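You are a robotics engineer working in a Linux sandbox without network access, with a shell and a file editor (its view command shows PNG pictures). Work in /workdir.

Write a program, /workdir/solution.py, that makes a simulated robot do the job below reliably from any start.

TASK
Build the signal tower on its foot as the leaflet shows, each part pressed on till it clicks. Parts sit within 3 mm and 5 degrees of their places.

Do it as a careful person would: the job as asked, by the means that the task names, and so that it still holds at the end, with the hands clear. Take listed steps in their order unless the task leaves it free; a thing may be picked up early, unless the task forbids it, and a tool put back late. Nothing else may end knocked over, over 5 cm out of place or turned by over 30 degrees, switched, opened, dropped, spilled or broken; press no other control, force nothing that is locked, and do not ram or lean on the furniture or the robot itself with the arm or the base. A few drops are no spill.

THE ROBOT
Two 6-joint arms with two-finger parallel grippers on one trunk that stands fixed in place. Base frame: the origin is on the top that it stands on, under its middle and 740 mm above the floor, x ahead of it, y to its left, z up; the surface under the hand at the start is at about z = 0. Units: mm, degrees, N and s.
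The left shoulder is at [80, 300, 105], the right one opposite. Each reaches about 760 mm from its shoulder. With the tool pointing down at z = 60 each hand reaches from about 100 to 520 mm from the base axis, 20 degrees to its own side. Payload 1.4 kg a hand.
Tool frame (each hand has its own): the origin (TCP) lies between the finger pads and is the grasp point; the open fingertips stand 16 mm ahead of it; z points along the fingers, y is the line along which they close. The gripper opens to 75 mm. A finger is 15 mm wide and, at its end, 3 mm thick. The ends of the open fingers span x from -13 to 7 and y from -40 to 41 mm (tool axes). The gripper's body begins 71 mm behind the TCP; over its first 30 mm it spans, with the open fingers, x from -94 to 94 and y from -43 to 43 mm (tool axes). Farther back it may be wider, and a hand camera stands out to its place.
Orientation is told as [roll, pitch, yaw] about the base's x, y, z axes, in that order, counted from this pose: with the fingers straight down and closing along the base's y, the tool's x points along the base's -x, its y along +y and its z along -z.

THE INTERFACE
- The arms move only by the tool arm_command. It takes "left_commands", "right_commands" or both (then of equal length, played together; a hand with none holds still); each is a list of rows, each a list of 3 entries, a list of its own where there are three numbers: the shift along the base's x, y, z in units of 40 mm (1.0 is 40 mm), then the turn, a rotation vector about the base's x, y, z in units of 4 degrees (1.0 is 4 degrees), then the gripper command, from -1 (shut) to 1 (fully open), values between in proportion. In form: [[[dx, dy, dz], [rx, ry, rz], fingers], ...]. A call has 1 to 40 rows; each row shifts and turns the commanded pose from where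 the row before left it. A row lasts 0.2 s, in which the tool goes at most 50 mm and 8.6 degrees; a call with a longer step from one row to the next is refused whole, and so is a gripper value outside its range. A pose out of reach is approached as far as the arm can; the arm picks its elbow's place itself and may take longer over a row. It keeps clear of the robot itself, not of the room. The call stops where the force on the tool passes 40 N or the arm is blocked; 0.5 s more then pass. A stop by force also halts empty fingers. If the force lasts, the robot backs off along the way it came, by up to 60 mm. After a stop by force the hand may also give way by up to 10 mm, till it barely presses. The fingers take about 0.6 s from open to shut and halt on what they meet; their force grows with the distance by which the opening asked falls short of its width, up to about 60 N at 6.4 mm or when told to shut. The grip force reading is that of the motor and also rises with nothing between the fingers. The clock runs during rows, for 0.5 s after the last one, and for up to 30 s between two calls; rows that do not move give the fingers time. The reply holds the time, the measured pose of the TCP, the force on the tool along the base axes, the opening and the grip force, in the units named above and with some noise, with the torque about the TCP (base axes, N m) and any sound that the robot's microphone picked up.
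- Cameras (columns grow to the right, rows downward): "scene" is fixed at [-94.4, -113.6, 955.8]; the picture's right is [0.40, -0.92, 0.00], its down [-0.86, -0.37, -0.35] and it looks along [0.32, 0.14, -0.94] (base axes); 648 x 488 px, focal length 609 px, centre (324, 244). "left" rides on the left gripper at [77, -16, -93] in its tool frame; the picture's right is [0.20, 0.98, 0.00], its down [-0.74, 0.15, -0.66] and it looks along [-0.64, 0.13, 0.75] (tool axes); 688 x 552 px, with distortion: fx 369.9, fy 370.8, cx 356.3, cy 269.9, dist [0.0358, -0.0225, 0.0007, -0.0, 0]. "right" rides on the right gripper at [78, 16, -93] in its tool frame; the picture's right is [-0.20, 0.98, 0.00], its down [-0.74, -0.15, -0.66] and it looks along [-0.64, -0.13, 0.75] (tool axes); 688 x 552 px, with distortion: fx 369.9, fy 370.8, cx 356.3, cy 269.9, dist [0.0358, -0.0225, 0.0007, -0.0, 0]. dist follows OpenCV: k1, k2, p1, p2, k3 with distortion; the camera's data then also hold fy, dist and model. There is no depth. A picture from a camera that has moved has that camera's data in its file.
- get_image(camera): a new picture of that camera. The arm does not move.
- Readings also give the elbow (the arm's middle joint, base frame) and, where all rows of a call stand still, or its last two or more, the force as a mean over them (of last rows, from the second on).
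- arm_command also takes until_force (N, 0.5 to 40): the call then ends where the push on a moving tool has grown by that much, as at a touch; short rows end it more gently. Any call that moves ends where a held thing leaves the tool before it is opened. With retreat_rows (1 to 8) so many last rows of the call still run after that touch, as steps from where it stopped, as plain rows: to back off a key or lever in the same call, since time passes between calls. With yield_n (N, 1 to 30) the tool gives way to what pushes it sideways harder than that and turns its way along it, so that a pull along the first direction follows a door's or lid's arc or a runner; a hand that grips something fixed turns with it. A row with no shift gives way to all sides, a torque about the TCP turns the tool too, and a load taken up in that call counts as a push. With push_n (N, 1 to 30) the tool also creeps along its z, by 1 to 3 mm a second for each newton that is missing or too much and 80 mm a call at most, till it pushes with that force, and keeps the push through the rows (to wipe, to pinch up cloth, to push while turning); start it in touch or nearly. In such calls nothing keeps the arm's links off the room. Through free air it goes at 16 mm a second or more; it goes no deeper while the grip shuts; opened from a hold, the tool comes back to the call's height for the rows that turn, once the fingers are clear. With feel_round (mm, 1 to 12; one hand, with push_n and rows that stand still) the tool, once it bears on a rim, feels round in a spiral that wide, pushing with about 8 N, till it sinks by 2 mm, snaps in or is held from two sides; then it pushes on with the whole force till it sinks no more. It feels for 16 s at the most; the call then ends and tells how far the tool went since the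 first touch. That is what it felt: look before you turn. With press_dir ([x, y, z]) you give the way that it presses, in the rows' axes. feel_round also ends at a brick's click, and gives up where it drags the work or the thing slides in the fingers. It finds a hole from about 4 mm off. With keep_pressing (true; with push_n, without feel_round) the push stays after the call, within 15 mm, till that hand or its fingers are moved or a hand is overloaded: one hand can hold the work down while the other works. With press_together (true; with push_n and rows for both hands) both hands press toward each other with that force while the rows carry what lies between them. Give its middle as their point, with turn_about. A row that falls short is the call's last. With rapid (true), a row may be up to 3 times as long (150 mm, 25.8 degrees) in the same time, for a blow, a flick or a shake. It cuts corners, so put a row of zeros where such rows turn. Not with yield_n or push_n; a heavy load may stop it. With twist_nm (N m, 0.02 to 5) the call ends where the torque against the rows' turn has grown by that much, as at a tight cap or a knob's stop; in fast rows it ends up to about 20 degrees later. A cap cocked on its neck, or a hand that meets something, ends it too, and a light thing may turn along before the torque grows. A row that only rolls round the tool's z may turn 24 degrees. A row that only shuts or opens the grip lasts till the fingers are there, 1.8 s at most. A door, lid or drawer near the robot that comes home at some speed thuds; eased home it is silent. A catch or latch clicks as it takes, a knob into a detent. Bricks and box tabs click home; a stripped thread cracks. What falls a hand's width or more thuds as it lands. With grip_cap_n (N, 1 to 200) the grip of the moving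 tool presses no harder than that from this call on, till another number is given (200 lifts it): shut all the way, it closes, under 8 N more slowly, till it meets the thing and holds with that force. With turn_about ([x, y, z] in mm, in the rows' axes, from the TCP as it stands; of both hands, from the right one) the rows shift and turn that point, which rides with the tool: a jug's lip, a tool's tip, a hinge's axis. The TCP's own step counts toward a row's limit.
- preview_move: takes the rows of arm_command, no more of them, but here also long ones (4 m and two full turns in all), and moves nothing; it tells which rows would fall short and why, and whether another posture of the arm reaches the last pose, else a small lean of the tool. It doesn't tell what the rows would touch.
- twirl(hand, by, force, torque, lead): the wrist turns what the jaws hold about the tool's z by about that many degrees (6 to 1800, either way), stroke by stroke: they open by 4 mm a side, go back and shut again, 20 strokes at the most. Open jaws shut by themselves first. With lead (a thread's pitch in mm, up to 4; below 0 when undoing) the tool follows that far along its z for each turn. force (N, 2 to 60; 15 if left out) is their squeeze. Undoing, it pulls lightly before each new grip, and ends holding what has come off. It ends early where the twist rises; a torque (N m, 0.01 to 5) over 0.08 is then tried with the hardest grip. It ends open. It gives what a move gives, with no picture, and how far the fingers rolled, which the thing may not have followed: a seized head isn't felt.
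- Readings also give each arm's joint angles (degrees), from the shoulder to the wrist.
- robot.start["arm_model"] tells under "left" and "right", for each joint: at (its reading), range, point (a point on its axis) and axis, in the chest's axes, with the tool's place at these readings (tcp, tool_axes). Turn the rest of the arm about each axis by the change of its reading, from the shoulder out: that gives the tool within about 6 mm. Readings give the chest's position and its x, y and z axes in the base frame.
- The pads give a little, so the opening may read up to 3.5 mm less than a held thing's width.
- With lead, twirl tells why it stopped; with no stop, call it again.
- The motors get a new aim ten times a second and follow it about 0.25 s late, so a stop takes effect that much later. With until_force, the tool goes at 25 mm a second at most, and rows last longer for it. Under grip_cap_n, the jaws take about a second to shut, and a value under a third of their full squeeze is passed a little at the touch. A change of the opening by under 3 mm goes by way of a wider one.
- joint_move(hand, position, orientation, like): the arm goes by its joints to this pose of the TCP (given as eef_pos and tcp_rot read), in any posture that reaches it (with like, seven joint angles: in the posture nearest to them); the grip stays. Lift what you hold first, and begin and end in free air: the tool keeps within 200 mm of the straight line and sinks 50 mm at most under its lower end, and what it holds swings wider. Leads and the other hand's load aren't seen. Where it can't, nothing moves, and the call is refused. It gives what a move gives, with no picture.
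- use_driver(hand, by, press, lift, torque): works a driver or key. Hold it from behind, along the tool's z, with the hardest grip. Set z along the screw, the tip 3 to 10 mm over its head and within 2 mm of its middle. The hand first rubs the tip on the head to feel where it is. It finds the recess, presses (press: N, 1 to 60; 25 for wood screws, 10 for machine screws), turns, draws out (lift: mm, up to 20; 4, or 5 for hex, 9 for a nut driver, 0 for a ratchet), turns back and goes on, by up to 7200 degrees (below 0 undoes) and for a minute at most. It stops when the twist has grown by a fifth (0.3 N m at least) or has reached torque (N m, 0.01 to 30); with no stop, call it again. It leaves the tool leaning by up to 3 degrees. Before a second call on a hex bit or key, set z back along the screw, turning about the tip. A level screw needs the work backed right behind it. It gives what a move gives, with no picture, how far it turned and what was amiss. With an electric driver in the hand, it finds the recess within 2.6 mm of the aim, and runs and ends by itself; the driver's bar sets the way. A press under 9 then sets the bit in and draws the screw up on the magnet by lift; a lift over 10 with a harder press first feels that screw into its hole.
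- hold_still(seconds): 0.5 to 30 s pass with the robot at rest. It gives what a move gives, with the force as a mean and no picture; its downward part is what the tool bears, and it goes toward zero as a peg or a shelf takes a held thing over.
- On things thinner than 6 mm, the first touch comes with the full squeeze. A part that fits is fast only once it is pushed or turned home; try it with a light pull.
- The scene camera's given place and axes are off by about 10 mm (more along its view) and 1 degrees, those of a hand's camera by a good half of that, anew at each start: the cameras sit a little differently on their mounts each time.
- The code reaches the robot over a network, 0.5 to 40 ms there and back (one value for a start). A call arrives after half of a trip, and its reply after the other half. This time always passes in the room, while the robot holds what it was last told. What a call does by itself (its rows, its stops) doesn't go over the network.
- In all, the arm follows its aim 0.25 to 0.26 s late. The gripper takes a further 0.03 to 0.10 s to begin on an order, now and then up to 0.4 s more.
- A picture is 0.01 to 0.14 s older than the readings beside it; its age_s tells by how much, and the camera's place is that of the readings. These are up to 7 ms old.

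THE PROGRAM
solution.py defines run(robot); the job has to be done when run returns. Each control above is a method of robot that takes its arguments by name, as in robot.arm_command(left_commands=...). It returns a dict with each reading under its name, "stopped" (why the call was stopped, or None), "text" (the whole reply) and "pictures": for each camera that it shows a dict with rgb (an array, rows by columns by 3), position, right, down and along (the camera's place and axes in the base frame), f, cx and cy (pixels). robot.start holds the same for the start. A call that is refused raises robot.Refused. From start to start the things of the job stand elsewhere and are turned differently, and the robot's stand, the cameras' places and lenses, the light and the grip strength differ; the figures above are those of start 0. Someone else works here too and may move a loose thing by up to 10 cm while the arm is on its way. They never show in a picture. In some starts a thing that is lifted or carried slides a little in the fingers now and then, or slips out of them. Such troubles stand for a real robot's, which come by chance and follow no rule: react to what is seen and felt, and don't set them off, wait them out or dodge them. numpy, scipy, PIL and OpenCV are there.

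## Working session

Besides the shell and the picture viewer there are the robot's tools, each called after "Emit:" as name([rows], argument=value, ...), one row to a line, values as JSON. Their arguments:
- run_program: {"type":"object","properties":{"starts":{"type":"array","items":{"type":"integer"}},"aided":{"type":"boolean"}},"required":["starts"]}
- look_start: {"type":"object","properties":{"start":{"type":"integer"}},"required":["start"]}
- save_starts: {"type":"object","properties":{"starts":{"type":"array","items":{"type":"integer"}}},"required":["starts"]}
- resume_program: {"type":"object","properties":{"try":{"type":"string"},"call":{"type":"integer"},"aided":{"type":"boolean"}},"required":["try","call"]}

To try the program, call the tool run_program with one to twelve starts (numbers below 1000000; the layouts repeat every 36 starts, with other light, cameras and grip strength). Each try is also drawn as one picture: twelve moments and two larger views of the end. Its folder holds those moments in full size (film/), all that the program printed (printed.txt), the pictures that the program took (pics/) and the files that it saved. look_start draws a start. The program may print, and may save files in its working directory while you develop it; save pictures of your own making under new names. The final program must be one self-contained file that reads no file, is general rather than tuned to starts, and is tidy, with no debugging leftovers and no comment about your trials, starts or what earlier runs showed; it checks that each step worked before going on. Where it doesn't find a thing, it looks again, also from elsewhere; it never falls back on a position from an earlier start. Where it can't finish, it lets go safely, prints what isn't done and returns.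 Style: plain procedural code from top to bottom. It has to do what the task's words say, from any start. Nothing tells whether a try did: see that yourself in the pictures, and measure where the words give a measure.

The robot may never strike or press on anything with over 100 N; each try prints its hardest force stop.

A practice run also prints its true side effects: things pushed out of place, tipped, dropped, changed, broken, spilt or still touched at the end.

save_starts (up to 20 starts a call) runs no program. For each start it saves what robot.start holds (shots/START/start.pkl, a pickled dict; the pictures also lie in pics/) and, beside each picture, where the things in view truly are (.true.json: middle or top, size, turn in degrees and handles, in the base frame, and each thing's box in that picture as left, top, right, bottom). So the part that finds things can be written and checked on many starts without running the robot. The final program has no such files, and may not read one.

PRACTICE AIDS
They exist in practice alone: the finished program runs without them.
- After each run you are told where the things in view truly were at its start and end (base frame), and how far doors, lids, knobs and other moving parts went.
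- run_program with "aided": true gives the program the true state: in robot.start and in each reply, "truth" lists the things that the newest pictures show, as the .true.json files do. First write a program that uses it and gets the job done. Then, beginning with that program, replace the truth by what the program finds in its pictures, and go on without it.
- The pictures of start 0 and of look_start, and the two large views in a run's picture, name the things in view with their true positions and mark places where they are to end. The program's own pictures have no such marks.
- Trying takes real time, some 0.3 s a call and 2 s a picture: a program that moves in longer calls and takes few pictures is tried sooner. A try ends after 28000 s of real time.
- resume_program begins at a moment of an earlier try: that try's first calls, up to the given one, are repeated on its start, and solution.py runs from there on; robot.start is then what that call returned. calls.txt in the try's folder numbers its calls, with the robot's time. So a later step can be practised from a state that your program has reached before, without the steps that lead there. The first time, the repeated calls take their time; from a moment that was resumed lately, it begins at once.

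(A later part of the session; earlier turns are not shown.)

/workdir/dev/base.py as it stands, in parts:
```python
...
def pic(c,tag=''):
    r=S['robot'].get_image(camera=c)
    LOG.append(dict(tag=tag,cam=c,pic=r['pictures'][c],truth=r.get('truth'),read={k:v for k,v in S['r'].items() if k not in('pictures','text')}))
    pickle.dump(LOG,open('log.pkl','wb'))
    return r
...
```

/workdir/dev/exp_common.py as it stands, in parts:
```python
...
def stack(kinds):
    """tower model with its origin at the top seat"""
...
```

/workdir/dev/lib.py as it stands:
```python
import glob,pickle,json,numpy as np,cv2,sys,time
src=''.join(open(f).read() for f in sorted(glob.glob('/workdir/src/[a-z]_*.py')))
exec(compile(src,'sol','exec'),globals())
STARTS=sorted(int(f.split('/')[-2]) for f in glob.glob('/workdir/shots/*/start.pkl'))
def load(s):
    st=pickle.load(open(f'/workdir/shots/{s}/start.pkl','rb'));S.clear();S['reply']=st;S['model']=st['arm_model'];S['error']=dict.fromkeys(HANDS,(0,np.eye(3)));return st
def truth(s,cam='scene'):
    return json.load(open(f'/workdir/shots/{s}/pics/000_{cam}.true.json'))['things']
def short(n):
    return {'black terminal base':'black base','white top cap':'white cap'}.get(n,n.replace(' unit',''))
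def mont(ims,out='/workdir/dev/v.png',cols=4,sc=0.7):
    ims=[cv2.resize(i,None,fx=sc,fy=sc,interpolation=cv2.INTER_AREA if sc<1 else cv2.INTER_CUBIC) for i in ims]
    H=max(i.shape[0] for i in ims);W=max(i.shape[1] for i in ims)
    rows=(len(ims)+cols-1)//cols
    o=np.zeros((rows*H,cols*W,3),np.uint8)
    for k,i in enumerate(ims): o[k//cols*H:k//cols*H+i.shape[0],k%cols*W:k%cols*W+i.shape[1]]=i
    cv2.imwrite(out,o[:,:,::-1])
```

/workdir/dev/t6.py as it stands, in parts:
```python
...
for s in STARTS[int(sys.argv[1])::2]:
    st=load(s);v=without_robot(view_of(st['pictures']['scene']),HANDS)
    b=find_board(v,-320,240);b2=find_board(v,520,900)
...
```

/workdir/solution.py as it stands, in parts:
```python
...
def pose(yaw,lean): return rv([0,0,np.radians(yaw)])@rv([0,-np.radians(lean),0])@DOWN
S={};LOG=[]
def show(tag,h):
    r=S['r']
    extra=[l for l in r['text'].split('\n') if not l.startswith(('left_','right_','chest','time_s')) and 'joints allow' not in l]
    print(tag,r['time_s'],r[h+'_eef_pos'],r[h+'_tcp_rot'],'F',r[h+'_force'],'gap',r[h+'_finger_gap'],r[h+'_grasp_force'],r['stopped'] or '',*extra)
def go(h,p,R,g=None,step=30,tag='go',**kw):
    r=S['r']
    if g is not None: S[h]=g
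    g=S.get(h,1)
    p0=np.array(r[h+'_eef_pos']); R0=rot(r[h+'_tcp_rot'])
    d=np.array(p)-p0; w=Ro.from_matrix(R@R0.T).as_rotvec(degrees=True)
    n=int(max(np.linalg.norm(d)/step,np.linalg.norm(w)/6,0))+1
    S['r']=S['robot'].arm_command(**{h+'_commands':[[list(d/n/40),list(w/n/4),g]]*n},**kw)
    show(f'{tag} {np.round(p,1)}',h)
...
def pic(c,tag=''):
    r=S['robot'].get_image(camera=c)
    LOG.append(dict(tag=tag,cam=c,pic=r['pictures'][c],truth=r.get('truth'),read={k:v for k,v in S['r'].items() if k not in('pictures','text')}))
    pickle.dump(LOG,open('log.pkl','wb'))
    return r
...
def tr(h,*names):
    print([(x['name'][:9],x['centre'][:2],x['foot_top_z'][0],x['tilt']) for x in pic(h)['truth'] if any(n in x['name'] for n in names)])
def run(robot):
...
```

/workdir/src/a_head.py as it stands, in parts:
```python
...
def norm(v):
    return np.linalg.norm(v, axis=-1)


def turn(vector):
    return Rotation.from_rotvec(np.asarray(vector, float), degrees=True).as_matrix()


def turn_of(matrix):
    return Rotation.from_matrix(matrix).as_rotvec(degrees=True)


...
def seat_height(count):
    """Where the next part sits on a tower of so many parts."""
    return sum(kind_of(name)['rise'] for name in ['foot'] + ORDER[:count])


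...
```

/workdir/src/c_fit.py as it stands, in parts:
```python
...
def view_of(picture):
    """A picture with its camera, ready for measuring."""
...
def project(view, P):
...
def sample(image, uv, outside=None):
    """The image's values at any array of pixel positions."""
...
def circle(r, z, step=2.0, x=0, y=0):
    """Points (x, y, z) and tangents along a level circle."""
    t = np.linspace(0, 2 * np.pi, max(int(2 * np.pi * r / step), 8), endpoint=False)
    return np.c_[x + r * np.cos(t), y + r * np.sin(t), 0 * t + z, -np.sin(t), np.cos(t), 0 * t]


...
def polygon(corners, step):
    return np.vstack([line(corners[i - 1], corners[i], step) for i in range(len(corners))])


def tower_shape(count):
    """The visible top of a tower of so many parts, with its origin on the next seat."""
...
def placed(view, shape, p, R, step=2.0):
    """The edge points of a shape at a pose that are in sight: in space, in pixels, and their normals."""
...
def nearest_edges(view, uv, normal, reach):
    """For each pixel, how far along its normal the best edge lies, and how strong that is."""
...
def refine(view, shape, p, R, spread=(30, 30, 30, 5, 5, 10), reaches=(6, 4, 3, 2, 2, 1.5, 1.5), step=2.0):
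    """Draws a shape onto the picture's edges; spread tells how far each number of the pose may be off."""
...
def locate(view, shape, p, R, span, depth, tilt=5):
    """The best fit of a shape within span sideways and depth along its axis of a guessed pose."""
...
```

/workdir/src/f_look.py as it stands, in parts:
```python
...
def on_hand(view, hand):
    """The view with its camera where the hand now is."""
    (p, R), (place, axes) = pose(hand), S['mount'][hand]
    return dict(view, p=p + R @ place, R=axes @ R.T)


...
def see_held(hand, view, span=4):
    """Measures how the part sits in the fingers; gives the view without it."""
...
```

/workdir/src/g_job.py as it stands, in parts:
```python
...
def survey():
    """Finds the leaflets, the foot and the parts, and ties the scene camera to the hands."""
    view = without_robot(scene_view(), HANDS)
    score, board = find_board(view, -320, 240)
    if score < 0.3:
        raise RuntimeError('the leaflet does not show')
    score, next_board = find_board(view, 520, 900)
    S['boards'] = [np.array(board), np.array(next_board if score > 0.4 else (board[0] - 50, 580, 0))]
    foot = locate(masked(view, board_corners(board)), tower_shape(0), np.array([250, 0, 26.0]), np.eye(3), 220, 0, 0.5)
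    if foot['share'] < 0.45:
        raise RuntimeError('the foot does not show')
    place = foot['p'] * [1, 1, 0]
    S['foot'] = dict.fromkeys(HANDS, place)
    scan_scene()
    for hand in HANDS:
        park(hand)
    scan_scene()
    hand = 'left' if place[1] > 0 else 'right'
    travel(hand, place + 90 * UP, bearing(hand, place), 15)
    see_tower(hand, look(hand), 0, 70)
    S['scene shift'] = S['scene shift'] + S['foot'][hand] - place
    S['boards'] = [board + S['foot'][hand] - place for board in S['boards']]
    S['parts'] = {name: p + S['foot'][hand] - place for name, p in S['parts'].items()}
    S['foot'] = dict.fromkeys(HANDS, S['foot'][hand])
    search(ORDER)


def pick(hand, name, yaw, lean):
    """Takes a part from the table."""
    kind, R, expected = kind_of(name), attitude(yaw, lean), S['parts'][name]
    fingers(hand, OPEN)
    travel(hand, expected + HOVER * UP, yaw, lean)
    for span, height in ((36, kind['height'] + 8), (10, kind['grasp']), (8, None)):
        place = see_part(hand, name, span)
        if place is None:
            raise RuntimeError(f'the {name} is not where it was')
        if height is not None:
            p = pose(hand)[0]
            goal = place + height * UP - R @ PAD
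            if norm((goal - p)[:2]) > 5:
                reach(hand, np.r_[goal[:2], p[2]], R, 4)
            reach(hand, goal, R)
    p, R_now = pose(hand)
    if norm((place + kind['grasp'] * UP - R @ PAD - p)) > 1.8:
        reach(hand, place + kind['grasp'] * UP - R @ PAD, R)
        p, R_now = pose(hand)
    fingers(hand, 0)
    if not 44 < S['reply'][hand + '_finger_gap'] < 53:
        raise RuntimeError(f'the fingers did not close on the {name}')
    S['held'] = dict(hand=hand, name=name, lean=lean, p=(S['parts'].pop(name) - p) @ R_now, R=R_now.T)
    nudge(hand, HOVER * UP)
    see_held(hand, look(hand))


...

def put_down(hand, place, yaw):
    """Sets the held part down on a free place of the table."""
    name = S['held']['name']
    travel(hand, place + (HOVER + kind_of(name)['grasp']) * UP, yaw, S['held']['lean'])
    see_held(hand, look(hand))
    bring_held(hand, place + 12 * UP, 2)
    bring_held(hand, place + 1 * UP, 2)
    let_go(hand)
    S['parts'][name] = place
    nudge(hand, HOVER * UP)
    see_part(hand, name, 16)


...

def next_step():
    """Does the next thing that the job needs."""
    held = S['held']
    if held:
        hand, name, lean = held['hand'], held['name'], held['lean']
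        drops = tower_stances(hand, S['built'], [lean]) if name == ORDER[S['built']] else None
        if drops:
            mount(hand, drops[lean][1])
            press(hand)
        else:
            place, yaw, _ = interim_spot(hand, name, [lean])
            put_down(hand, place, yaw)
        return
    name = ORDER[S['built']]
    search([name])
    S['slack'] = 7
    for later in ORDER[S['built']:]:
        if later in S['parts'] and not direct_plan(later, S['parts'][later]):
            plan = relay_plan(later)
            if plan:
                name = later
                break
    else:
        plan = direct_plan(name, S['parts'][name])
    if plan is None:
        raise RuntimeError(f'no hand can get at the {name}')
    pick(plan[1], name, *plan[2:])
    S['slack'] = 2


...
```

```bash
cd /workdir; cat > dev/wrap.py <<'E'


# ======================= development wrapper
import pickle, time, traceback
_D = dict(calls=0, pics=0, looks=[], cps={})
_f = lambda a, n=1: str(np.round(np.asarray(a, float), n).tolist()).replace(', ', ',')
def _log(*a):
    with open('log.txt', 'a') as o: print(f"[{_D['calls']}]", *a, file=o)
def _snap(): return pickle.dumps({k: v for k, v in S.items() if k not in ('robot', 'reply')})
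class _Spy:
    def __init__(s, r): s.r = r; s.start = r.start; s.Refused = r.Refused
    def __getattr__(s, n):
        def call(**k):
            out = getattr(s.r, n)(**k); _D['calls'] += 1
            if n == 'get_image':
                _D['pics'] += 1
                _D['looks'].append(dict(call=_D['calls'], cam=k['camera'], S=_snap(), pic={a: b for a, b in out['pictures'][k['camera']].items() if a != 'rgb'},
                    jpg=cv2.imencode('.png', out['pictures'][k['camera']]['rgb'])[1], truth=out.get('truth'), reply={a: b for a, b in S['reply'].items() if a not in ('pictures', 'truth', 'arm_model')}))
                with open('looks.pkl', 'ab') as o: pickle.dump(_D['looks'].pop(), o)
                t = [(x['name'][:9], x['centre'][:2], x['foot_top_z'][0], x['tilt']) for x in out.get('truth') or [] if 'foot' in S and 'tilt' in x and norm(np.array(x['centre'][:2]) - S['foot']['right'][:2]) < 45]
                _log('   pic', k['camera'], *sorted(t, key=lambda x: x[2])[-2:])
            elif n == 'arm_command':
                h = 'left' if 'left_commands' in k else 'right'
                extra = [l[:200] for l in out['text'].split('\n') if not l.startswith(('left_', 'right_', 'chest', 'time_s')) and 'joints allow' not in l]
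                _log('   mv', h[0], len(k[h + '_commands']), _f(40 * np.sum([r[0] for r in k[h + '_commands']], 0)), '>', _f(out[h + '_eef_pos']), _f(out[h + '_tcp_rot']), 'F', _f(out[h + '_force']), 'g', out[h + '_finger_gap'], *extra)
                if extra and not extra == ['heard: snap']: print(f"[{_D['calls']}]", *extra)
            return out
        return call
def _trace(name, after=None, before=None):
    if name not in globals(): return
    fn = globals()[name]
    def w(*a, **k):
        if before: before(*a, **k)
        out = fn(*a, **k)
        if after: after(out, *a, **k)
        return out
    globals()[name] = w
def _cp():
    _D['cps'][_D['calls']] = _snap(); pickle.dump(_D['cps'], open('cps.pkl', 'wb'))
def _rel(h):
    if not S['held']: return ''
    p, R = pose(h)
    return 'off ' + _f(p + R @ S['held']['p'] - S['foot'][h] - seat_height(S['built']) * UP) + ' tilt ' + _f(np.degrees((R @ S['held']['R'][:, 2])[:2]))
_err = lambda h: f"sag {S['error'][h][0]:.1f} bend {_f(turn_of(S['error'][h][1]))}"
_trace('locate', lambda o, v, sh, p, R, *a: _log('  locate', a, 'share %.2f' % o['share'], o['count'], 'd', _f(o['p'] - p), 'tilt', _f(np.degrees((o['R'][:, 2] - R[:, 2])[:2]))))
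_trace('see_part', lambda o, h, n, s: _log('  see_part', n, None if o is None else _f(o), _err(h)))
_trace('see_held', lambda o, h, *a: _log('  held', _f(S['held']['p']), _f(np.degrees(S['held']['R'][:2, 2]))))
_trace('see_tower', lambda o, h, *a: _log('  tower', _f(S['foot'][h]), _err(h), _rel(h)))
_trace('note', lambda o, f: _log('  note', *[f'{n}:{s:.2f}{_f(p[:2], 0)}' for n, (s, p) in f.items()]))
for _n in ('survey', 'search', 'pick', 'mount', 'press', 'put_down', 'park', 'travel', 'repair', 'reseat', 'recover', 'fasten', 'lay_up', 'stand_up'):
    _trace(_n, before=lambda *a, _n=_n: (_log(_n.upper(), *[_f(x) if isinstance(x, (np.ndarray, float)) else x for x in a]), _cp()))
_trace('next_step', before=lambda: (_cp(), _log('STEP built', S['built'], 'clicks', S['clicks'])))
_run = run
_print = print
def print(*a, **k):
    _print(*a, **k)
    if 'file' not in k: _log('PRINT', *a)
def run(robot):
    t = time.time()
    try:
        if RESUME:
            S.update(pickle.loads(RESUME)); _D['calls'] = RESUME_CALL
            S['robot'] = _Spy(robot); S['reply'] = robot.start
            if 'left_eef_pos' not in robot.start: S['reply'] = robot.hold_still(seconds=0.5)
            exec(RESUME_CODE, globals())
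        else:
            _run(_Spy(robot))
    finally:
        _print('END built', S.get('built'), 'clicks', S.get('clicks'), 'calls', _D['calls'], 'pics', _D['pics'], 'real %.0f' % (time.time() - t), 'cpu %.0f' % time.process_time())
E
cat > dev/build.py <<'E'
"""build.py [final] | build.py resume TRY CALL CODEFILE"""
import sys,glob,pickle
src=''.join(open(f).read() for f in sorted(glob.glob('/workdir/src/[a-z]_*.py')))
if sys.argv[1:]!=['final']:
    if sys.argv[1:2]==['resume']:
        c=int(sys.argv[3]);st=pickle.load(open(sys.argv[2]+'/cps.pkl','rb'))[c]
        src+=f"\nRESUME={st!r}\nRESUME_CALL={c}\nRESUME_CODE={open(sys.argv[4]).read()!r}\n"
    else: src+="\nRESUME=None\n"
    src+=open('/workdir/dev/wrap.py').read()
compile(src,'s','exec');open('/workdir/solution.py','w').write(src)
E
python3 dev/build.py
```

```text
(no output)
```

Emit:
run_program(starts=[6], aided=true)

```text
start 6: the program ran to its end; ended at 97 s after 90 calls; force stops 0; side effects: none; picture: runs/014_start6/film.png
truly, at the start (base frame, mm): black terminal base middle [367.0, 41.0, 15.0], turned 36.0 degrees; green lamp unit middle [313.0, -193.0, 19.0], turned -72.0 degrees; green lens middle [246.0, 60.0, 19.0], turned 9.0 degrees; yellow lamp unit middle [315.0, 161.0, 19.0], turned 117.0 degrees; yellow lens middle [239.0, -276.0, 19.0], turned 159.0 degrees; red lamp unit middle [390.0, -64.0, 19.0], turned 102.0 degrees; red lens middle [146.0, -176.0, 19.0], turned 25.0 degrees; grey buzzer middle [433.0, -329.0, 14.0], turned 9.0 degrees; white top cap middle [179.0, 181.0, 9.0], turned 164.0 degrees; orange finger pin middle [320.0, 355.0, 24.0], turned -90.0 degrees; orange finger pin middle [320.0, 395.0, 24.0], turned -90.0 degrees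; orange finger pin middle [320.0, 435.0, 24.0], turned -90.0 degrees; brass air fitting middle [225.0, 458.0, 20.0], turned -90.0 degrees; leaflet middle [585.0, -92.0, 133.0], turned -91.0 degrees; leaflet middle [549.0, 620.0, 133.0], turned -90.0 degrees
truly, at the end (base frame, mm): black terminal base middle [280.0, -80.0, 41.0], turned 15.0 degrees; green lamp unit middle [313.0, -193.0, 19.0], turned -72.0 degrees; green lens middle [246.0, 60.0, 19.0], turned 9.0 degrees; yellow lamp unit middle [315.0, 161.0, 19.0], turned 117.0 degrees; yellow lens middle [239.0, -276.0, 19.0], turned 159.0 degrees; red lamp unit middle [390.0, -64.0, 19.0], turned 102.0 degrees; red lens middle [146.0, -176.0, 19.0], turned 25.0 degrees; grey buzzer middle [433.0, -329.0, 14.0], turned 9.0 degrees; white top cap middle [179.0, 181.0, 9.0], turned 164.0 degrees; orange finger pin middle [320.0, 355.0, 24.0], turned -90.0 degrees; orange finger pin middle [320.0, 395.0, 24.0], turned -90.0 degrees; leaflet middle [585.0, -92.0, 133.0], turned -91.0 degrees; leaflet middle [549.0, 620.0, 133.0], turned -90.0 degrees
the green lamp is not where it was
the green lamp is not where it was
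the green lamp is not where it was
END built 1 clicks 1 calls 90 pics 32 real 137 cpu 23
```

```bash
cd /workdir; cut -c1-210 runs/014_start6/log.txt | head -150; ls runs/014_start6 | head -20
```

```text
[0] SURVEY
[1]    pic scene
[1]   locate (220, 0, 0.5) share 0.78 292 d [42.6,-95.0,-0.1] tilt [0.1,-0.0]
[2]    pic scene
[2]   note yellow lens:1.03[253.0,-296.0] yellow lamp:1.02[326.0,150.0] red lens:1.00[158.0,-194.0] black base:1.00[380.0,29.0] green lamp:1.00[328.0,-210.0] green lens:0.98[257.0,48.0] white cap:0.95[189.0,171
[2] PARK left
[3]    mv l 7 [-141.8,74.4,67.1] > [257.3,370.4,188.8] [0.1,-19.7,19.8] F [1.6,0.5,0.8] g 74.9
[3] PARK right
[4]    mv r 6 [-130.1,-2.5,59.1] > [268.9,-299.2,189.8] [0.0,-19.4,0.0] F [1.4,-0.6,1.7] g 74.9
[5]    pic scene
[5]   note yellow lamp:1.03[325.0,150.0] yellow lens:1.01[253.0,-296.0] red lens:0.98[158.0,-194.0] green lamp:0.98[328.0,-210.0] green lens:0.97[257.0,48.0] red lamp:0.97[408.0,-78.0] black base:0.97[380.0,29.
[5] TRAVEL right [292.6,-95.0,90.0] 41.4 15
[5] PARK left
[6]    mv r 9 [18.9,200.0,-83.9] > [288.6,-100.2,107.8] [0.2,-15.5,41.3] F [-1.6,-0.4,1.0] g 74.9
[7]    pic right
[7]   locate (70, 18, 3) share 0.46 157 d [-11.7,31.2,11.6] tilt [-0.3,-0.9]
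[7]   tower [280.5,-64.8,0.0] sag -11.1 bend [0.5,0.8,-0.1] 
[7] SEARCH ['black base', 'green lamp', 'green lens', 'yellow lamp', 'yellow lens', 'red lamp', 'red lens', 'grey buzzer', 'white cap']
[8]    pic scene
[8]   note red lens:1.04[146.0,-164.0] yellow lamp:1.02[313.0,180.0] yellow lens:1.00[241.0,-266.0] black base:1.00[368.0,59.0] green lens:0.98[245.0,78.0] white cap:0.96[177.0,201.0]
[8] STEP built 0 clicks 0
[8] SEARCH ['black base']
[9]    pic scene
[9]   note red lens:1.04[146.0,-164.0] yellow lamp:1.02[313.0,180.0] yellow lens:1.00[242.0,-266.0] black base:1.00[368.0,59.0] green lens:0.98[245.0,78.0] white cap:0.96[177.0,201.0]
[9] PICK left black base -38.1 20
[10]    mv l 3 [0.0,0.0,0.0] > [257.0,370.3,188.5] [0.1,-19.6,19.8] F [0.5,-0.4,0.6] g 74.9
[10] TRAVEL left [367.8,58.9,68.0] -38.1 20
[10] PARK right
[11]    mv r 9 [-18.7,-199.7,82.2] > [269.1,-298.5,187.3] [-0.4,-20.2,0.6] F [2.2,0.4,1.3] g 74.9
[12]    mv l 14 [104.8,-306.5,-105.2] > [362.2,67.5,86.4] [-0.3,-20.2,-37.7] F [-2.2,2.2,-1.3] g 74.9
[13]    pic left
[13]   locate (36, 18.0, 3) share 0.79 234 d [4.5,-26.1,1.3] tilt [-0.7,-0.1]
[13]   see_part black base [371.2,32.7,0.0] sag -1.2 bend [0.5,0.5,-0.2]
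[14]    mv l 3 [3.0,-30.0,0.0] > [365.5,34.8,84.8] [0.6,-20.9,-38.7] F [-1.6,2.3,-1.0] g 74.9
[15]    mv l 3 [-0.3,2.7,-31.3] > [364.5,38.5,55.1] [0.6,-20.6,-38.4] F [0.4,-0.3,1.2] g 74.9
[16]    mv l 1 [0.7,-1.0,-1.6] > [364.7,37.7,52.9] [0.5,-20.4,-38.2] F [0.5,-0.1,1.7] g 74.9
[17]    pic left
[17]   locate (10, 5.0, 3) share 0.70 197 d [-0.2,0.7,0.2] tilt [0.1,0.3]
[17]   see_part black base [371.1,33.6,0.0] sag -1.4 bend [0.2,0.6,-0.1]
[18]    mv l 2 [0.4,0.7,-29.2] > [365.5,38.3,23.2] [0.5,-20.5,-38.0] F [0.1,-0.8,2.0] g 74.9
[19]    pic left
[19]   locate (8, 4.0, 3) share 0.68 185 d [-0.2,0.4,0.2] tilt [-0.1,0.5]
[19]   see_part black base [370.8,34.2,0.0] sag -1.5 bend [-0.1,1.0,0.0]
[20]    mv l 3 [0.0,0.0,0.0] > [365.4,38.2,22.8] [0.4,-20.4,-38.0] F [-2.7,2.1,0.5] g 49.0
[21]    mv l 5 [0.0,0.0,68.0] > [365.5,37.0,88.9] [0.5,-20.2,-38.2] F [1.1,0.6,-2.3] g 49.0
[22]    pic left
[22]   locate (4, 2.0) share 0.78 211 d [0.3,0.1,0.4] tilt [0.1,0.0]
[22]   held [0.6,0.1,22.4] [-19.1,0.6]
[22] STEP built 0 clicks 0
[22] MOUNT left -58.9
[22] TRAVEL left [280.5,-64.8,68.0] -58.9 20
[22] PARK right
[23]    mv l 5 [-89.0,-95.3,-4.1] > [277.9,-54.9,87.5] [-0.3,-21.3,-58.0] F [-2.4,3.6,-0.4] g 49.0
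[24]    pic left ('black ter', [280.0, -51.0], 63.0, 1)
[24]   locate (4, 2.0) share 0.78 213 d [0.0,-0.0,-0.0] tilt [-0.1,0.0]
[24]   held [0.6,0.1,22.4] [-19.1,0.6]
[24]   locate (30, 15.0, 3) share 0.53 128 d [2.2,-27.9,-1.7] tilt [-0.9,0.7]
[24]   tower [281.7,-92.0,0.0] sag 0.7 bend [0.3,2.1,-0.1] off [-0.3,31.2,40.8] tilt [1.1,0.4]
[25]    mv l 5 [-0.1,-31.4,-22.8] > [276.1,-87.4,64.7] [0.9,-21.4,-59.0] F [-2.0,3.4,-0.9] g 49.0
[26]    mv l 1 [1.7,1.1,-0.0] > [278.3,-86.7,64.8] [1.1,-21.5,-58.8] F [0.9,-1.2,-0.3] g 49.0
[27]    pic left ('black ter', [281.0, -83.0], 39.0, 1)
[27]   locate (4, 2.0) share 0.72 197 d [0.1,0.0,-0.0] tilt [-0.3,-0.2]
[27]   held [0.6,0.2,22.5] [-19.1,0.2]
[27]   locate (6, 3.0, 3) share 0.59 117 d [-0.7,1.5,3.2] tilt [-0.0,-0.8]
[27]   tower [281.0,-91.0,0.0] sag -2.5 bend [0.7,1.4,-0.3] off [1.3,-1.7,15.0] tilt [-0.4,0.5]
[28]    mv l 1 [-1.2,1.5,-3.4] > [277.2,-86.1,61.7] [1.3,-21.2,-58.6] F [-1.1,3.2,-2.2] g 49.0
[29]    mv l 1 [-0.1,0.9,-0.3] > [277.6,-85.4,61.3] [0.9,-21.0,-58.5] F [-2.3,2.9,-0.5] g 49.0
[30]    pic left ('black ter', [280.0, -81.0], 36.0, 1)
[30]   locate (4, 2.0) share 0.76 207 d [-0.1,-0.0,0.0] tilt [0.2,0.2]
[30]   held [0.6,0.1,22.4] [-19.1,0.5]
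[30]   locate (6, 3.0, 3) share 0.69 136 d [-0.3,0.8,-0.1] tilt [0.1,1.1]
[30]   tower [280.7,-89.6,0.0] sag -2.4 bend [0.1,2.3,-0.1] off [0.7,-1.3,11.5] tilt [0.2,-0.7]
[31]    mv l 1 [-0.8,1.5,-0.1] > [276.7,-82.7,58.4] [0.8,-20.8,-58.3] F [1.6,-2.6,-0.6] g 49.0
[32]    mv l 1 [0.1,-1.2,2.8] > [275.4,-83.6,61.3] [0.8,-21.8,-58.7] F [2.6,-3.9,-0.6] g 49.0
[33]    mv l 1 [1.4,-0.3,-0.1] > [276.5,-83.9,61.3] [0.8,-21.9,-58.6] F [0.6,-1.6,0.2] g 49.0
[34]    pic left ('black ter', [279.0, -80.0], 35.0, 1)
[34]   locate (4, 2.0) share 0.75 205 d [-0.0,0.0,0.0] tilt [0.1,0.0]
[34]   held [0.6,0.1,22.4] [-19.1,0.6]
[34]   locate (6, 3.0, 3) share 0.62 126 d [1.8,-0.6,-0.5] tilt [0.6,0.8]
[34]   tower [282.8,-89.7,0.0] sag -1.8 bend [-0.7,2.7,0.3] off [-2.2,0.3,12.1] tilt [-0.6,-0.6]
[35]    mv l 1 [2.4,-0.1,-0.6] > [278.8,-84.5,62.0] [0.0,-22.3,-58.1] F [-0.1,-1.3,-1.3] g 49.0
[36]    mv l 1 [0.1,0.5,-1.3] > [280.2,-85.2,60.9] [-0.3,-22.1,-58.1] F [-1.9,3.5,-1.3] g 49.0
[37]    mv l 1 [-1.3,1.2,-0.2] > [279.2,-83.3,58.9] [-0.3,-21.7,-58.1] F [0.8,-3.3,-0.2] g 49.0
[38]    pic left ('black ter', [282.0, -80.0], 33.0, 1)
[38]   locate (4, 2.0) share 0.77 210 d [-0.0,0.0,0.0] tilt [0.0,0.1]
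[38]   held [0.6,0.1,22.4] [-19.0,0.7]
[38]   locate (6, 3.0, 3) share 0.66 132 d [0.1,0.6,-0.3] tilt [0.0,0.2]
[38]   tower [282.9,-89.0,0.0] sag -1.5 bend [-0.8,2.8,0.3] off [0.0,0.2,10.0] tilt [0.4,-0.4]
[39]    mv l 4 [0.0,0.0,-6.0] > [277.9,-82.9,54.5] [-0.6,-22.0,-58.1] F [1.5,-2.3,0.6] g 49.0
[40]    mv l 3 [0.0,0.0,0.0] > [277.9,-82.6,54.2] [-0.4,-22.0,-58.1] F [0.9,-1.6,-0.7] g 63.7
[40] PRESS left
[41]    mv l 4 [3.5,-4.2,29.3] > [281.5,-88.3,83.5] [-0.4,-22.6,-58.1] F [-2.3,3.6,-1.8] g 63.7
[42]    mv l 3 [0.0,0.0,0.0] > [281.2,-87.1,83.4] [-0.4,-22.4,-58.1] F [0.4,-2.1,0.5] g 0.0
[43]    pic left ('black ter', [280.0, -80.0], 27.0, 0)
[43]   locate (6, 3.0, 3) share 0.63 266 d [-1.0,0.2,3.2] tilt [1.0,-1.5]
[43]   tower [282.5,-89.6,0.0] sag -4.8 bend [-0.9,1.0,0.3] 
[44]    mv l 2 [-0.7,0.3,-4.2] > [281.5,-86.7,80.6] [-0.4,-22.4,-58.0] F [-0.3,-1.5,0.3] g 0.0
[45]    mv l 1 [-1.0,-0.1,-1.4] > [280.7,-87.0,78.8] [-0.4,-22.4,-58.1] F [0.4,-0.8,0.7] g 0.0
[46]    mv l 1 [0.0,0.0,-1.2] > [280.1,-87.4,78.1] [-0.4,-22.5,-58.2] F [1.5,-2.8,3.3] g 0.0
[47]    mv l 1 [0.0,0.0,-1.2] > [280.6,-87.3,77.9] [-0.4,-22.5,-58.1] F [0.2,-1.1,2.8] g 0.0
[48]    mv l 1 [0.0,0.0,-1.2] > [280.8,-86.5,77.0] [-0.4,-22.5,-58.1] F [-2.0,1.4,1.5] g 0.0 heard: snap
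[49]    mv l 5 [0.0,0.0,28.0] > [281.7,-87.6,101.3] [-0.4,-22.6,-58.1] F [-2.0,1.6,-1.3] g 0.0
[49] STEP built 1 clicks 1
[49] SEARCH ['green lamp']
[50]    pic scene ('black ter', [280.0, -80.0], 26.0, 0)
[50]   note red lens:1.00[146.0,-164.0] yellow lens:0.97[241.0,-266.0] green lens:0.93[245.0,78.0] white cap:0.56[174.0,200.0]
[50] PICK right green lamp 25.2 20
[51]    mv r 3 [0.0,0.0,0.0] > [268.6,-298.5,187.0] [-0.4,-20.1,0.5] F [1.1,0.5,0.1] g 74.9
[51] TRAVEL right [315.9,-179.5,68.0] 25.2 20
[51] PARK left
[52]    mv l 20 [-24.5,459.5,88.4] > [257.6,372.6,190.1] [0.2,-20.0,19.6] F [1.5,-0.1,1.5] g 0.0
[53]    mv r 6 [40.4,115.6,-92.7] > [310.7,-185.7,94.1] [0.7,-20.4,24.3] F [-0.9,-0.5,0.4] g 74.9
[54]    pic right ('black ter', [280.0, -80.0], 26.0, 0)
[54]   locate (36, 18.0, 3) share 0.90 232 d [0.8,-5.4,-0.5] tilt [-4.5,-0.5]
[54]   see_part green lamp [310.1,-185.6,-0.0] sag -10.4 bend [-0.8,5.1,0.4]
[55]    mv r 2 [-7.6,-3.2,0.0] > [302.1,-188.5,94.2] [-0.7,-24.9,25.7] F [1.4,0.2,0.9] g 74.9
[56]    mv r 2 [1.0,-0.4,-22.5] > [301.6,-188.1,73.7] [-0.7,-25.3,25.8] F [-0.2,-1.4,2.3] g 74.9
[57]    mv r 1 [1.5,-0.8,-2.0] > [303.9,-188.7,71.5] [-1.2,-25.2,25.9] F [-1.1,-0.7,0.4] g 74.9
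[58]    pic right ('black ter', [280.0, -80.0], 26.0, 0)
[58]   locate (10, 5.0, 3) share 0.84 218 d [-0.6,-0.2,2.1] tilt [-0.6,0.7]
[58]   see_part green lamp [309.0,-185.2,0.0] sag -12.5 bend [-1.6,5.3,0.7]
[59]    mv r 3 [-1.9,0.3,-40.8] > [302.3,-189.5,30.5] [-2.3,-25.2,26.5] F [0.0,0.1,2.5] g 74.9
[60]    pic right ('black ter', [280.0, -80.0], 26.0, 0)
[60]   locate (8, 4.0, 3) share 0.76 184 d [0.7,1.1,-0.1] tilt [-0.5,-0.5]
[60]   note grey buzzer:1.18[434.0,-314.0]
[60]   see_part green lamp None sag -12.5 bend [-1.6,5.3,0.7]
[60] PRINT the green lamp is not where it was
[60] STEP built 1 clicks 1
[60] SEARCH ['green lamp']
[61]    pic scene ('black ter', [280.0, -80.0], 26.0, 0)
[61]   note red lens:1.01[146.0,-164.0] green lens:0.99[245.0,78.0] white cap:0.95[174.0,200.0] red lamp:0.94[396.0,-48.0] yellow lamp:0.93[317.0,182.0] yellow lens:0.76[244.0,-269.0]
[62]    mv r 3 [0.0,0.0,0.0] > [302.1,-189.5,30.3] [-2.3,-25.1,26.5] F [-0.7,-0.5,2.4] g 74.9
[62] TRAVEL right [200.0,-160.0,125.0] 45.0 10
[62] PARK left
[63]    mv r 7 [-105.6,26.0,123.5] > [198.8,-161.5,151.6] [-1.8,-15.7,45.3] F [-1.2,-0.9,-1.9] g 74.9
[64]    pic scene ('black ter', [280.0, -80.0], 26.0, 0)
[64]   note red lamp:1.06[393.0,-48.0] red lens:1.04[146.0,-164.0] green lens:0.99[245.0,78.0] white cap:0.96[177.0,201.0] yellow lamp:0.93[317.0,182.0]
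[65]    pic right ('black ter', [280.0, -80.0], 26.0, 0)
[65]   note red lamp:1.04[371.0,-44.0] green lamp:0.86[299.0,-175.0] yellow lamp:0.57[251.0,-264.0]
[65] PICK right green lamp 27.7 20
[66]    mv r 3 [0.0,0.0,0.0] > [199.0,-161.2,152.0] [-1.8,-15.8,45.3] F [-0.5,-0.6,-1.1] g 74.9
[66] TRAVEL right [298.8,-174.8,68.0] 27.7 20
[66] PARK left
[67]    mv r 4 [93.0,-17.2,-56.3] > [291.4,-180.1,96.2] [-2.4,-25.1,29.4] F [-1.0,0.1,1.4] g 74.9
[68]    pic right ('black ter', [280.0, -80.0], 26.0, 0)
[68]   locate (36, 18.0, 3) share 0.87 226 d [9.7,-8.3,0.0] tilt [-0.1,-0.1]
[68]   see_part green lamp [308.3,-183.3,-0.0] sag -12.4 bend [-1.5,5.5,0.7]
[69]    mv r 1 [10.1,-6.8,0.0] > [300.5,-186.8,95.9] [-1.5,-25.5,27.5] F [-0.7,1.9,1.7] g 74.9
[70]    mv r 2 [1.0,-0.1,-22.2] > [301.5,-188.4,75.4] [-1.7,-25.3,28.4] F [-0.5,-0.1,1.6] g 74.9
[71]    mv r 1 [0.0,1.5,-1.7] > [301.7,-186.0,73.4] [-1.9,-25.3,28.8] F [1.4,0.6,1.6] g 74.9
calls.txt
cps.pkl
film
film.png
log.txt
looks.pkl
pics
printed.txt
solution.py
```

```bash
cd /workdir; cat >> dev/lib.py <<'E'
def looks(run):
    out={}
    with open(glob.glob(f'/workdir/runs/{run}*/looks.pkl')[0],'rb') as f:
        while 1:
            try: l=pickle.load(f)
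            except EOFError: return out
            out[l['call']]=l
def restore(l):
    S.clear();S.update(pickle.loads(l['S']));S['reply']=l['reply'];pic=dict(l['pic'],rgb=cv2.imdecode(l['jpg'],1))
    v=view_of(pic);v['rgb']=pic['rgb']
    return dict(v,p=v['p']+S['scene shift']) if l['cam']=='scene' else on_hand(v,l['cam'])
def draw(v,items,sc=2.5,half=120,txt=''):
    """items: (view,shape,fit)"""
    D=[]
    for w,sh,f in items:
        P,uv,n=placed(w,sh,f['p'],f['R']);off,g=nearest_edges(w,uv,n,1.5);D.append((uv,(np.abs(off)<.9)&(g>.025)))
    U=np.vstack([d[0] for d in D]);c=((U.min(0)+U.max(0))/2).round()
    M=np.array([[-sc,0,sc*(c[0]+half)],[0,-sc,sc*(c[1]+half)]],float)
    im=cv2.warpAffine((255*(v['rgb']/255.)**0.7).astype(np.uint8),M,(int(2*half*sc),int(2*half*sc)),flags=cv2.INTER_CUBIC)
    for uv,ok in D:
        for u,o in zip(uv@M[:,:2].T+M[:,2],ok): cv2.circle(im,(int(u[0]*8),int(u[1]*8)),8,(0,255,255) if o else (255,0,255),-1,cv2.LINE_AA,3)
    cv2.putText(im,txt,(5,20),0,.6,(255,255,0),2)
    return im
def raw(l,sc=1):
    im=cv2.imdecode(l['jpg'],1);im=np.ascontiguousarray(im if l['cam']=='scene' else im[::-1,::-1]);cv2.putText(im,str(l['call']),(5,25),0,0.8,(255,255,0),2);return im
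E
cat > dev/t8.py <<'E'
exec(open('/workdir/dev/lib.py').read())
L=looks('014');ims=[]
for c in (7,24,38):
    v=restore(L[c]);h=L[c]['cam'];w=see_held(h,v) if S['held'] else v
    f=locate(w,tower_shape(0),S['foot'][h]+26*UP,np.eye(3),50,18,3);ims.append(draw(v,[(w,tower_shape(0),f)],2.2,145,f"{c} {f['share']:.2f}"))
mont(ims,cols=3,sc=1)
E
python3 dev/t8.py
```

```text
(no output)
```

View /workdir/dev/v.png

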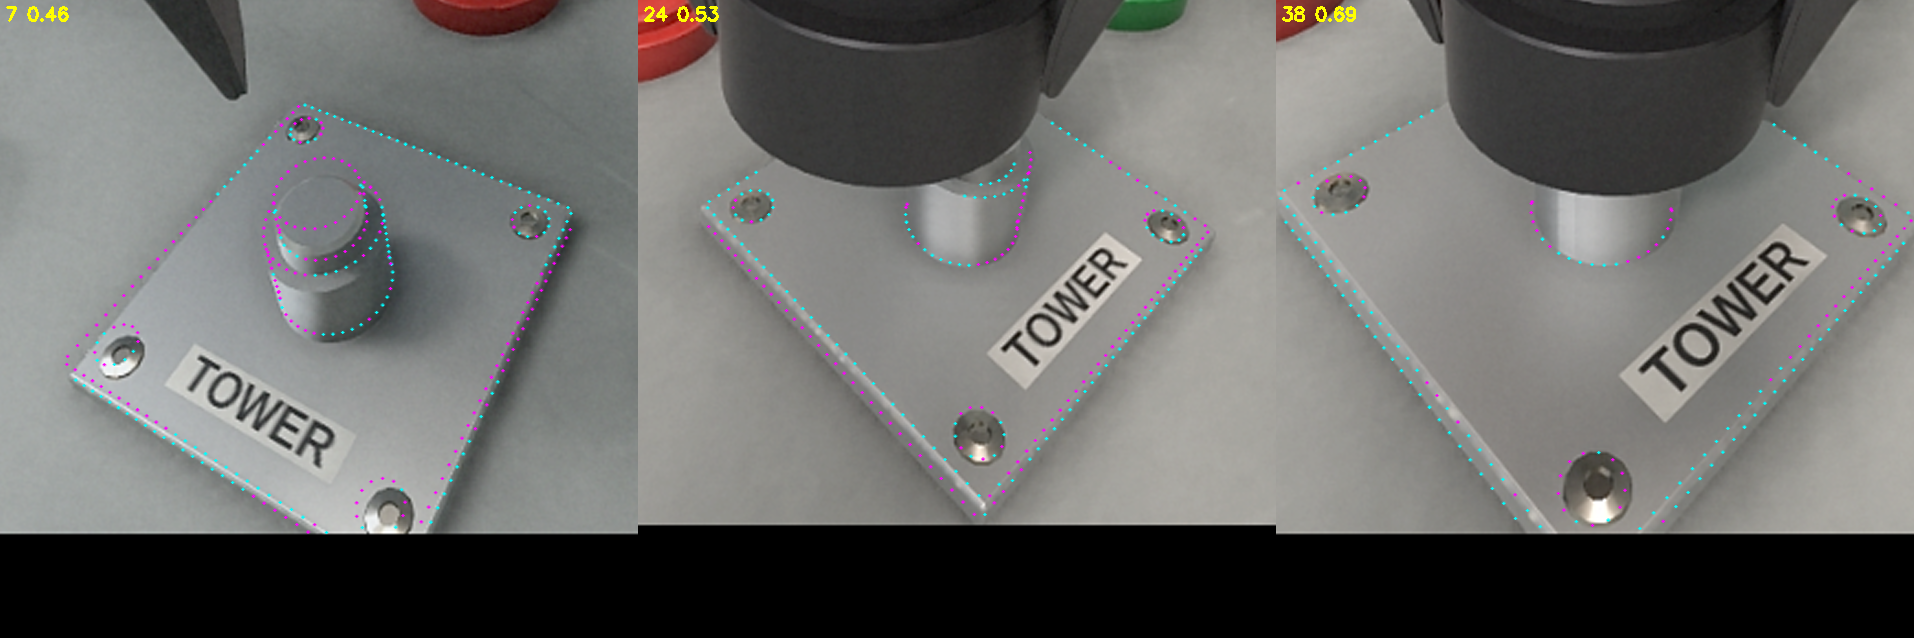

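```bash
cd /workdir; cat > dev/t9.py <<'E'
exec(open('/workdir/dev/lib.py').read())
L=looks('014')
def foot(t):
    c=np.array([(1,1),(-1,1),(-1,-1),(1,-1)])
    m=[circle(t['sr'],t['sz'],2,*(t['sp']*k)) for k in c]+[polygon(np.c_[c*[t['lw'],t['ll']]+[t['lx'],0],np.full(4,6.)],2)]
    if 'pw' in t: m+=[polygon(np.c_[c*t['pw'],np.full(4,t['pz'])],2.5)]
    return dict(solids=[(t['pr'],6,t['seat']),(t['gr'],t['seat'],t['top'])],rings=[(t['pr'],6),(t['pr'],t['seat']-t['c1']),(t['gr'],t['seat']),(t['tr'],t['top'])],marks=np.vstack(m))
t=dict(sr=4.3,sz=6.3,sp=32.5,lw=5,ll=20,lx=-28,pr=12,seat=26,gr=9,top=35.5,c1=.3,tr=8.7)
V=[]
for c in (7,24,27,30,34,38):
    v=restore(L[c]);h=L[c]['cam'];w=see_held(h,v) if S['held'] else v
    fs=[locate(w,foot(t),S['foot'][h],turn(a),40 if c<25 else 8,18,5) for a in ([0,0,0],[3,0,0],[-3,0,0],[0,3,0],[0,-3,0])]
    print([round(f['share'],2) for f in fs]);V.append([v,w,max(fs,key=lambda f:f['count'])])
def cost(t):
    s=0
    for v,w,f in V:
        g=refine(w,foot(t),f['p'],f['R'],reaches=(1.5,1.5));P,uv,n=placed(w,foot(t),g['p'],g['R']);o,st=nearest_edges(w,uv,n,2.5)
        s+=np.mean(np.exp(-.5*(o/.7)**2)*np.clip(st/.06,0,1))
    return s/len(V)
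best=cost(t)
for d in (.8,.4,.4,.2,.2):
    for k in t:
        if k=='sp': continue
        for sg in (1,-1):
            while 1:
                u=dict(t,**{k:t[k]+sg*d});c=cost(u)
                if c<=best+1e-4: break
                best,t=c,u
    for x in V: x[2]=refine(x[1],foot(t),x[2]['p'],x[2]['R'],reaches=(2,1.5,1.5))
    print(round(best,3),{k:round(x,1) for k,x in t.items()})
for x in V: print(x[2]['p'].round(1),turn_of(x[2]['R']).round(1))
mont([draw(v,[(w,foot(dict(t,pw=40,pz=6)),f)],2.2,145,f"{f['share']:.2f}") for v,w,f in (V[0],V[1],V[5])],cols=3,sc=1)
E
python3 dev/t9.py
```

```text
[np.float64(0.54), np.float64(0.55), np.float64(0.46), np.float64(0.53), np.float64(0.55)]
[np.float64(0.57), np.float64(0.57), np.float64(0.51), np.float64(0.57), np.float64(0.56)]
[np.float64(0.53), np.float64(0.63), np.float64(0.56), np.float64(0.47), np.float64(0.54)]
[np.float64(0.5), np.float64(0.52), np.float64(0.61), np.float64(0.6), np.float64(0.58)]
[np.float64(0.57), np.float64(0.51), np.float64(0.43), np.float64(0.51), np.float64(0.6)]
[np.float64(0.6), np.float64(0.55), np.float64(0.65), np.float64(0.62), np.float64(0.63)]
0.567 {'sr': 4.3, 'sz': 6.3, 'sp': 32.5, 'lw': 5, 'll': 20, 'lx': -28, 'pr': 12, 'seat': 26, 'gr': 9, 'top': 35.5, 'c1': 0.3, 'tr': 8.7}
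0.576 {'sr': 4.3, 'sz': 6.3, 'sp': 32.5, 'lw': 5, 'll': 20, 'lx': -28, 'pr': 12, 'seat': 26, 'gr': 9, 'top': 35.1, 'c1': 0.3, 'tr': 8.7}
0.576 {'sr': 4.3, 'sz': 6.3, 'sp': 32.5, 'lw': 5, 'll': 20, 'lx': -28, 'pr': 12, 'seat': 26, 'gr': 9, 'top': 35.1, 'c1': 0.3, 'tr': 8.7}
0.577 {'sr': 4.3, 'sz': 6.3, 'sp': 32.5, 'lw': 5, 'll': 20, 'lx': -28, 'pr': 12, 'seat': 26, 'gr': 8.8, 'top': 35.7, 'c1': 0.5, 'tr': 8.7}
0.577 {'sr': 4.3, 'sz': 6.3, 'sp': 32.5, 'lw': 5, 'll': 20, 'lx': -28, 'pr': 12, 'seat': 26, 'gr': 8.8, 'top': 35.7, 'c1': 0.5, 'tr': 8.7}
[282.5 -59.5   2.3] [ 2.1 -0.8  2.3]
[283.6 -99.3  -8.5] [-0.9  1.4 -1.6]
[282.8 -96.1  -6. ] [4.1 4.7 0.1]
[283.5 -98.9 -10. ] [-3.5  2.8 -2.5]
[284.5 -94.6  -7.5] [ 0.6 -2.6 -1.5]
[283.6 -94.5  -8.2] [-4.   3.4 -3.5]
```

View /workdir/dev/v.png

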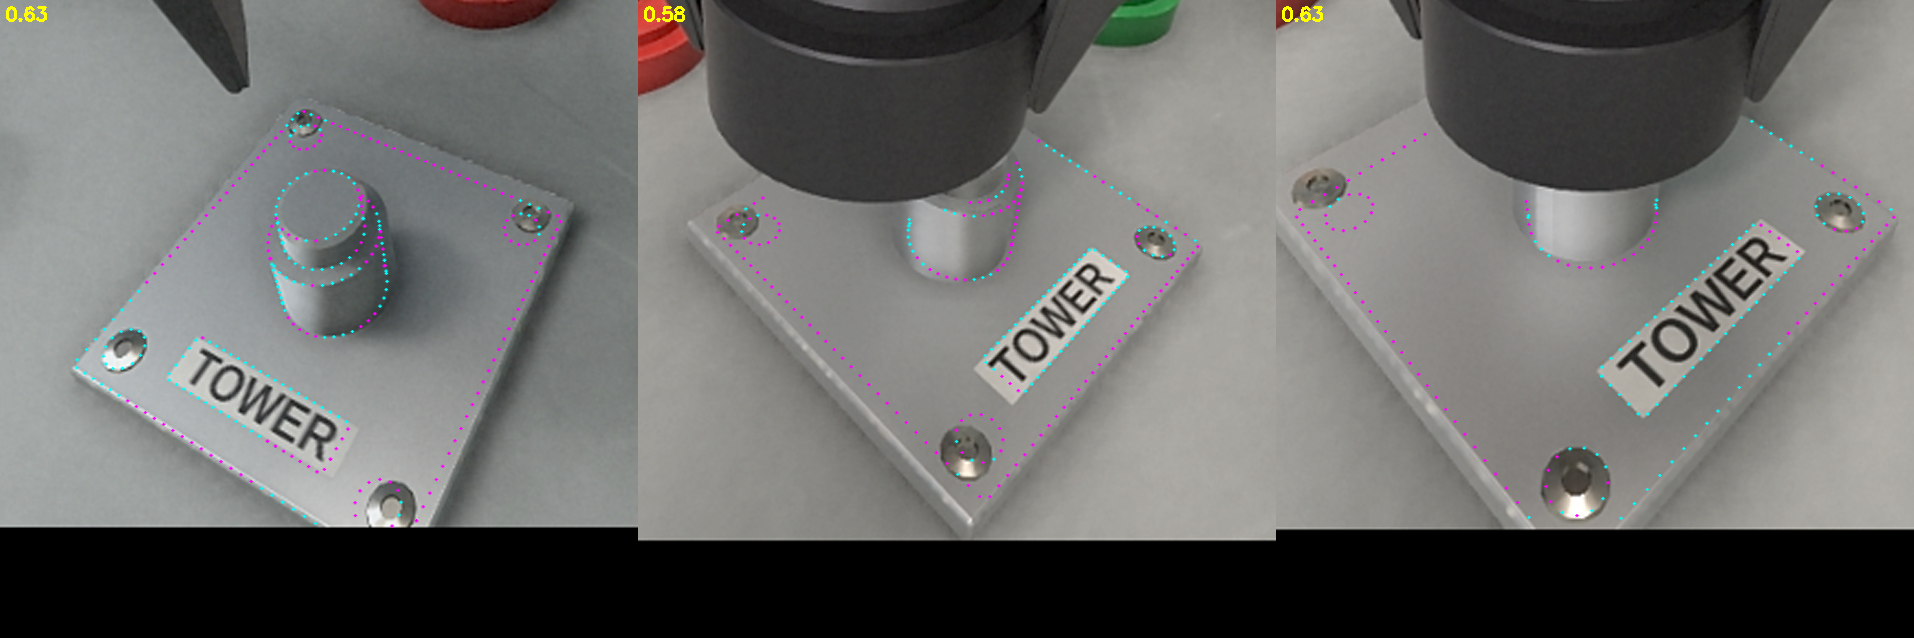

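```bash
cd /workdir; cat > dev/t9.py <<'E'
exec(open('/workdir/dev/lib.py').read())
L=looks('014')
c4=np.array([(1,1),(-1,1),(-1,-1),(1,-1)])
sh=dict(solids=[(12.3,6,26),(9,26,35.3)],rings=[(12.5,6),(12.3,26),(9,26),(8.7,35.3)],marks=np.vstack([circle(4.3,6.3,1,*(32.5*k)) for k in c4]))
ims=[];V=[]
for c in (7,24,38):
    v=restore(L[c]);h=L[c]['cam'];w=see_held(h,v) if S['held'] else v
    fs=[locate(w,sh,S['foot'][h],turn(np.add(a,[0,0,y])),40 if c<25 else 8,18,5) for a in ([0,0,0],[3,0,0],[-3,0,0],[0,3,0],[0,-3,0]) for y in (-3,0,3)]
    f=max(fs,key=lambda f:f['count']);print(c,sorted([round(float(f['share']),2) for f in fs]),f['p'].round(1),turn_of(f['R']).round(1))
    g=np.arange(-50,50,1/6.);P=np.stack(np.meshgrid(-g,-g,6,indexing='ij'),-1)[:,:,0]@f['R'].T+f['p']
    im=np.ascontiguousarray(sample(v['rgb'],project(v,P)))
    for a in range(-40,41,10):
        u=int((50-a)*6)
        for b in range(0,600,6): im[u,b]=im[b,u]=(255,0,0)
    ims.append(im);V.append(draw(v,[(w,sh,f)],2.1,142))
mont(ims+V,cols=3,sc=1)
E
python3 dev/t9.py
```

```text
7 [0.4, 0.4, 0.41, 0.43, 0.47, 0.48, 0.5, 0.5, 0.53, 0.63, 0.63, 0.68, 0.68, 0.7, 0.71] [281.7 -63.2   9. ] [ 2.9 -4.   3.2]
24 [0.4, 0.42, 0.45, 0.45, 0.47, 0.52, 0.53, 0.55, 0.56, 0.58, 0.59, 0.79, 0.81, 0.82, 0.83] [281.7 -91.3   0.5] [-0.5 -0.4 -1.6]
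38 [0.44, 0.46, 0.46, 0.47, 0.5, 0.51, 0.53, 0.56, 0.71, 0.73, 0.73, 0.75, 0.8, 0.8, 0.82] [281.9 -89.1   0.6] [ 0.9 -0.2 -1.5]
```

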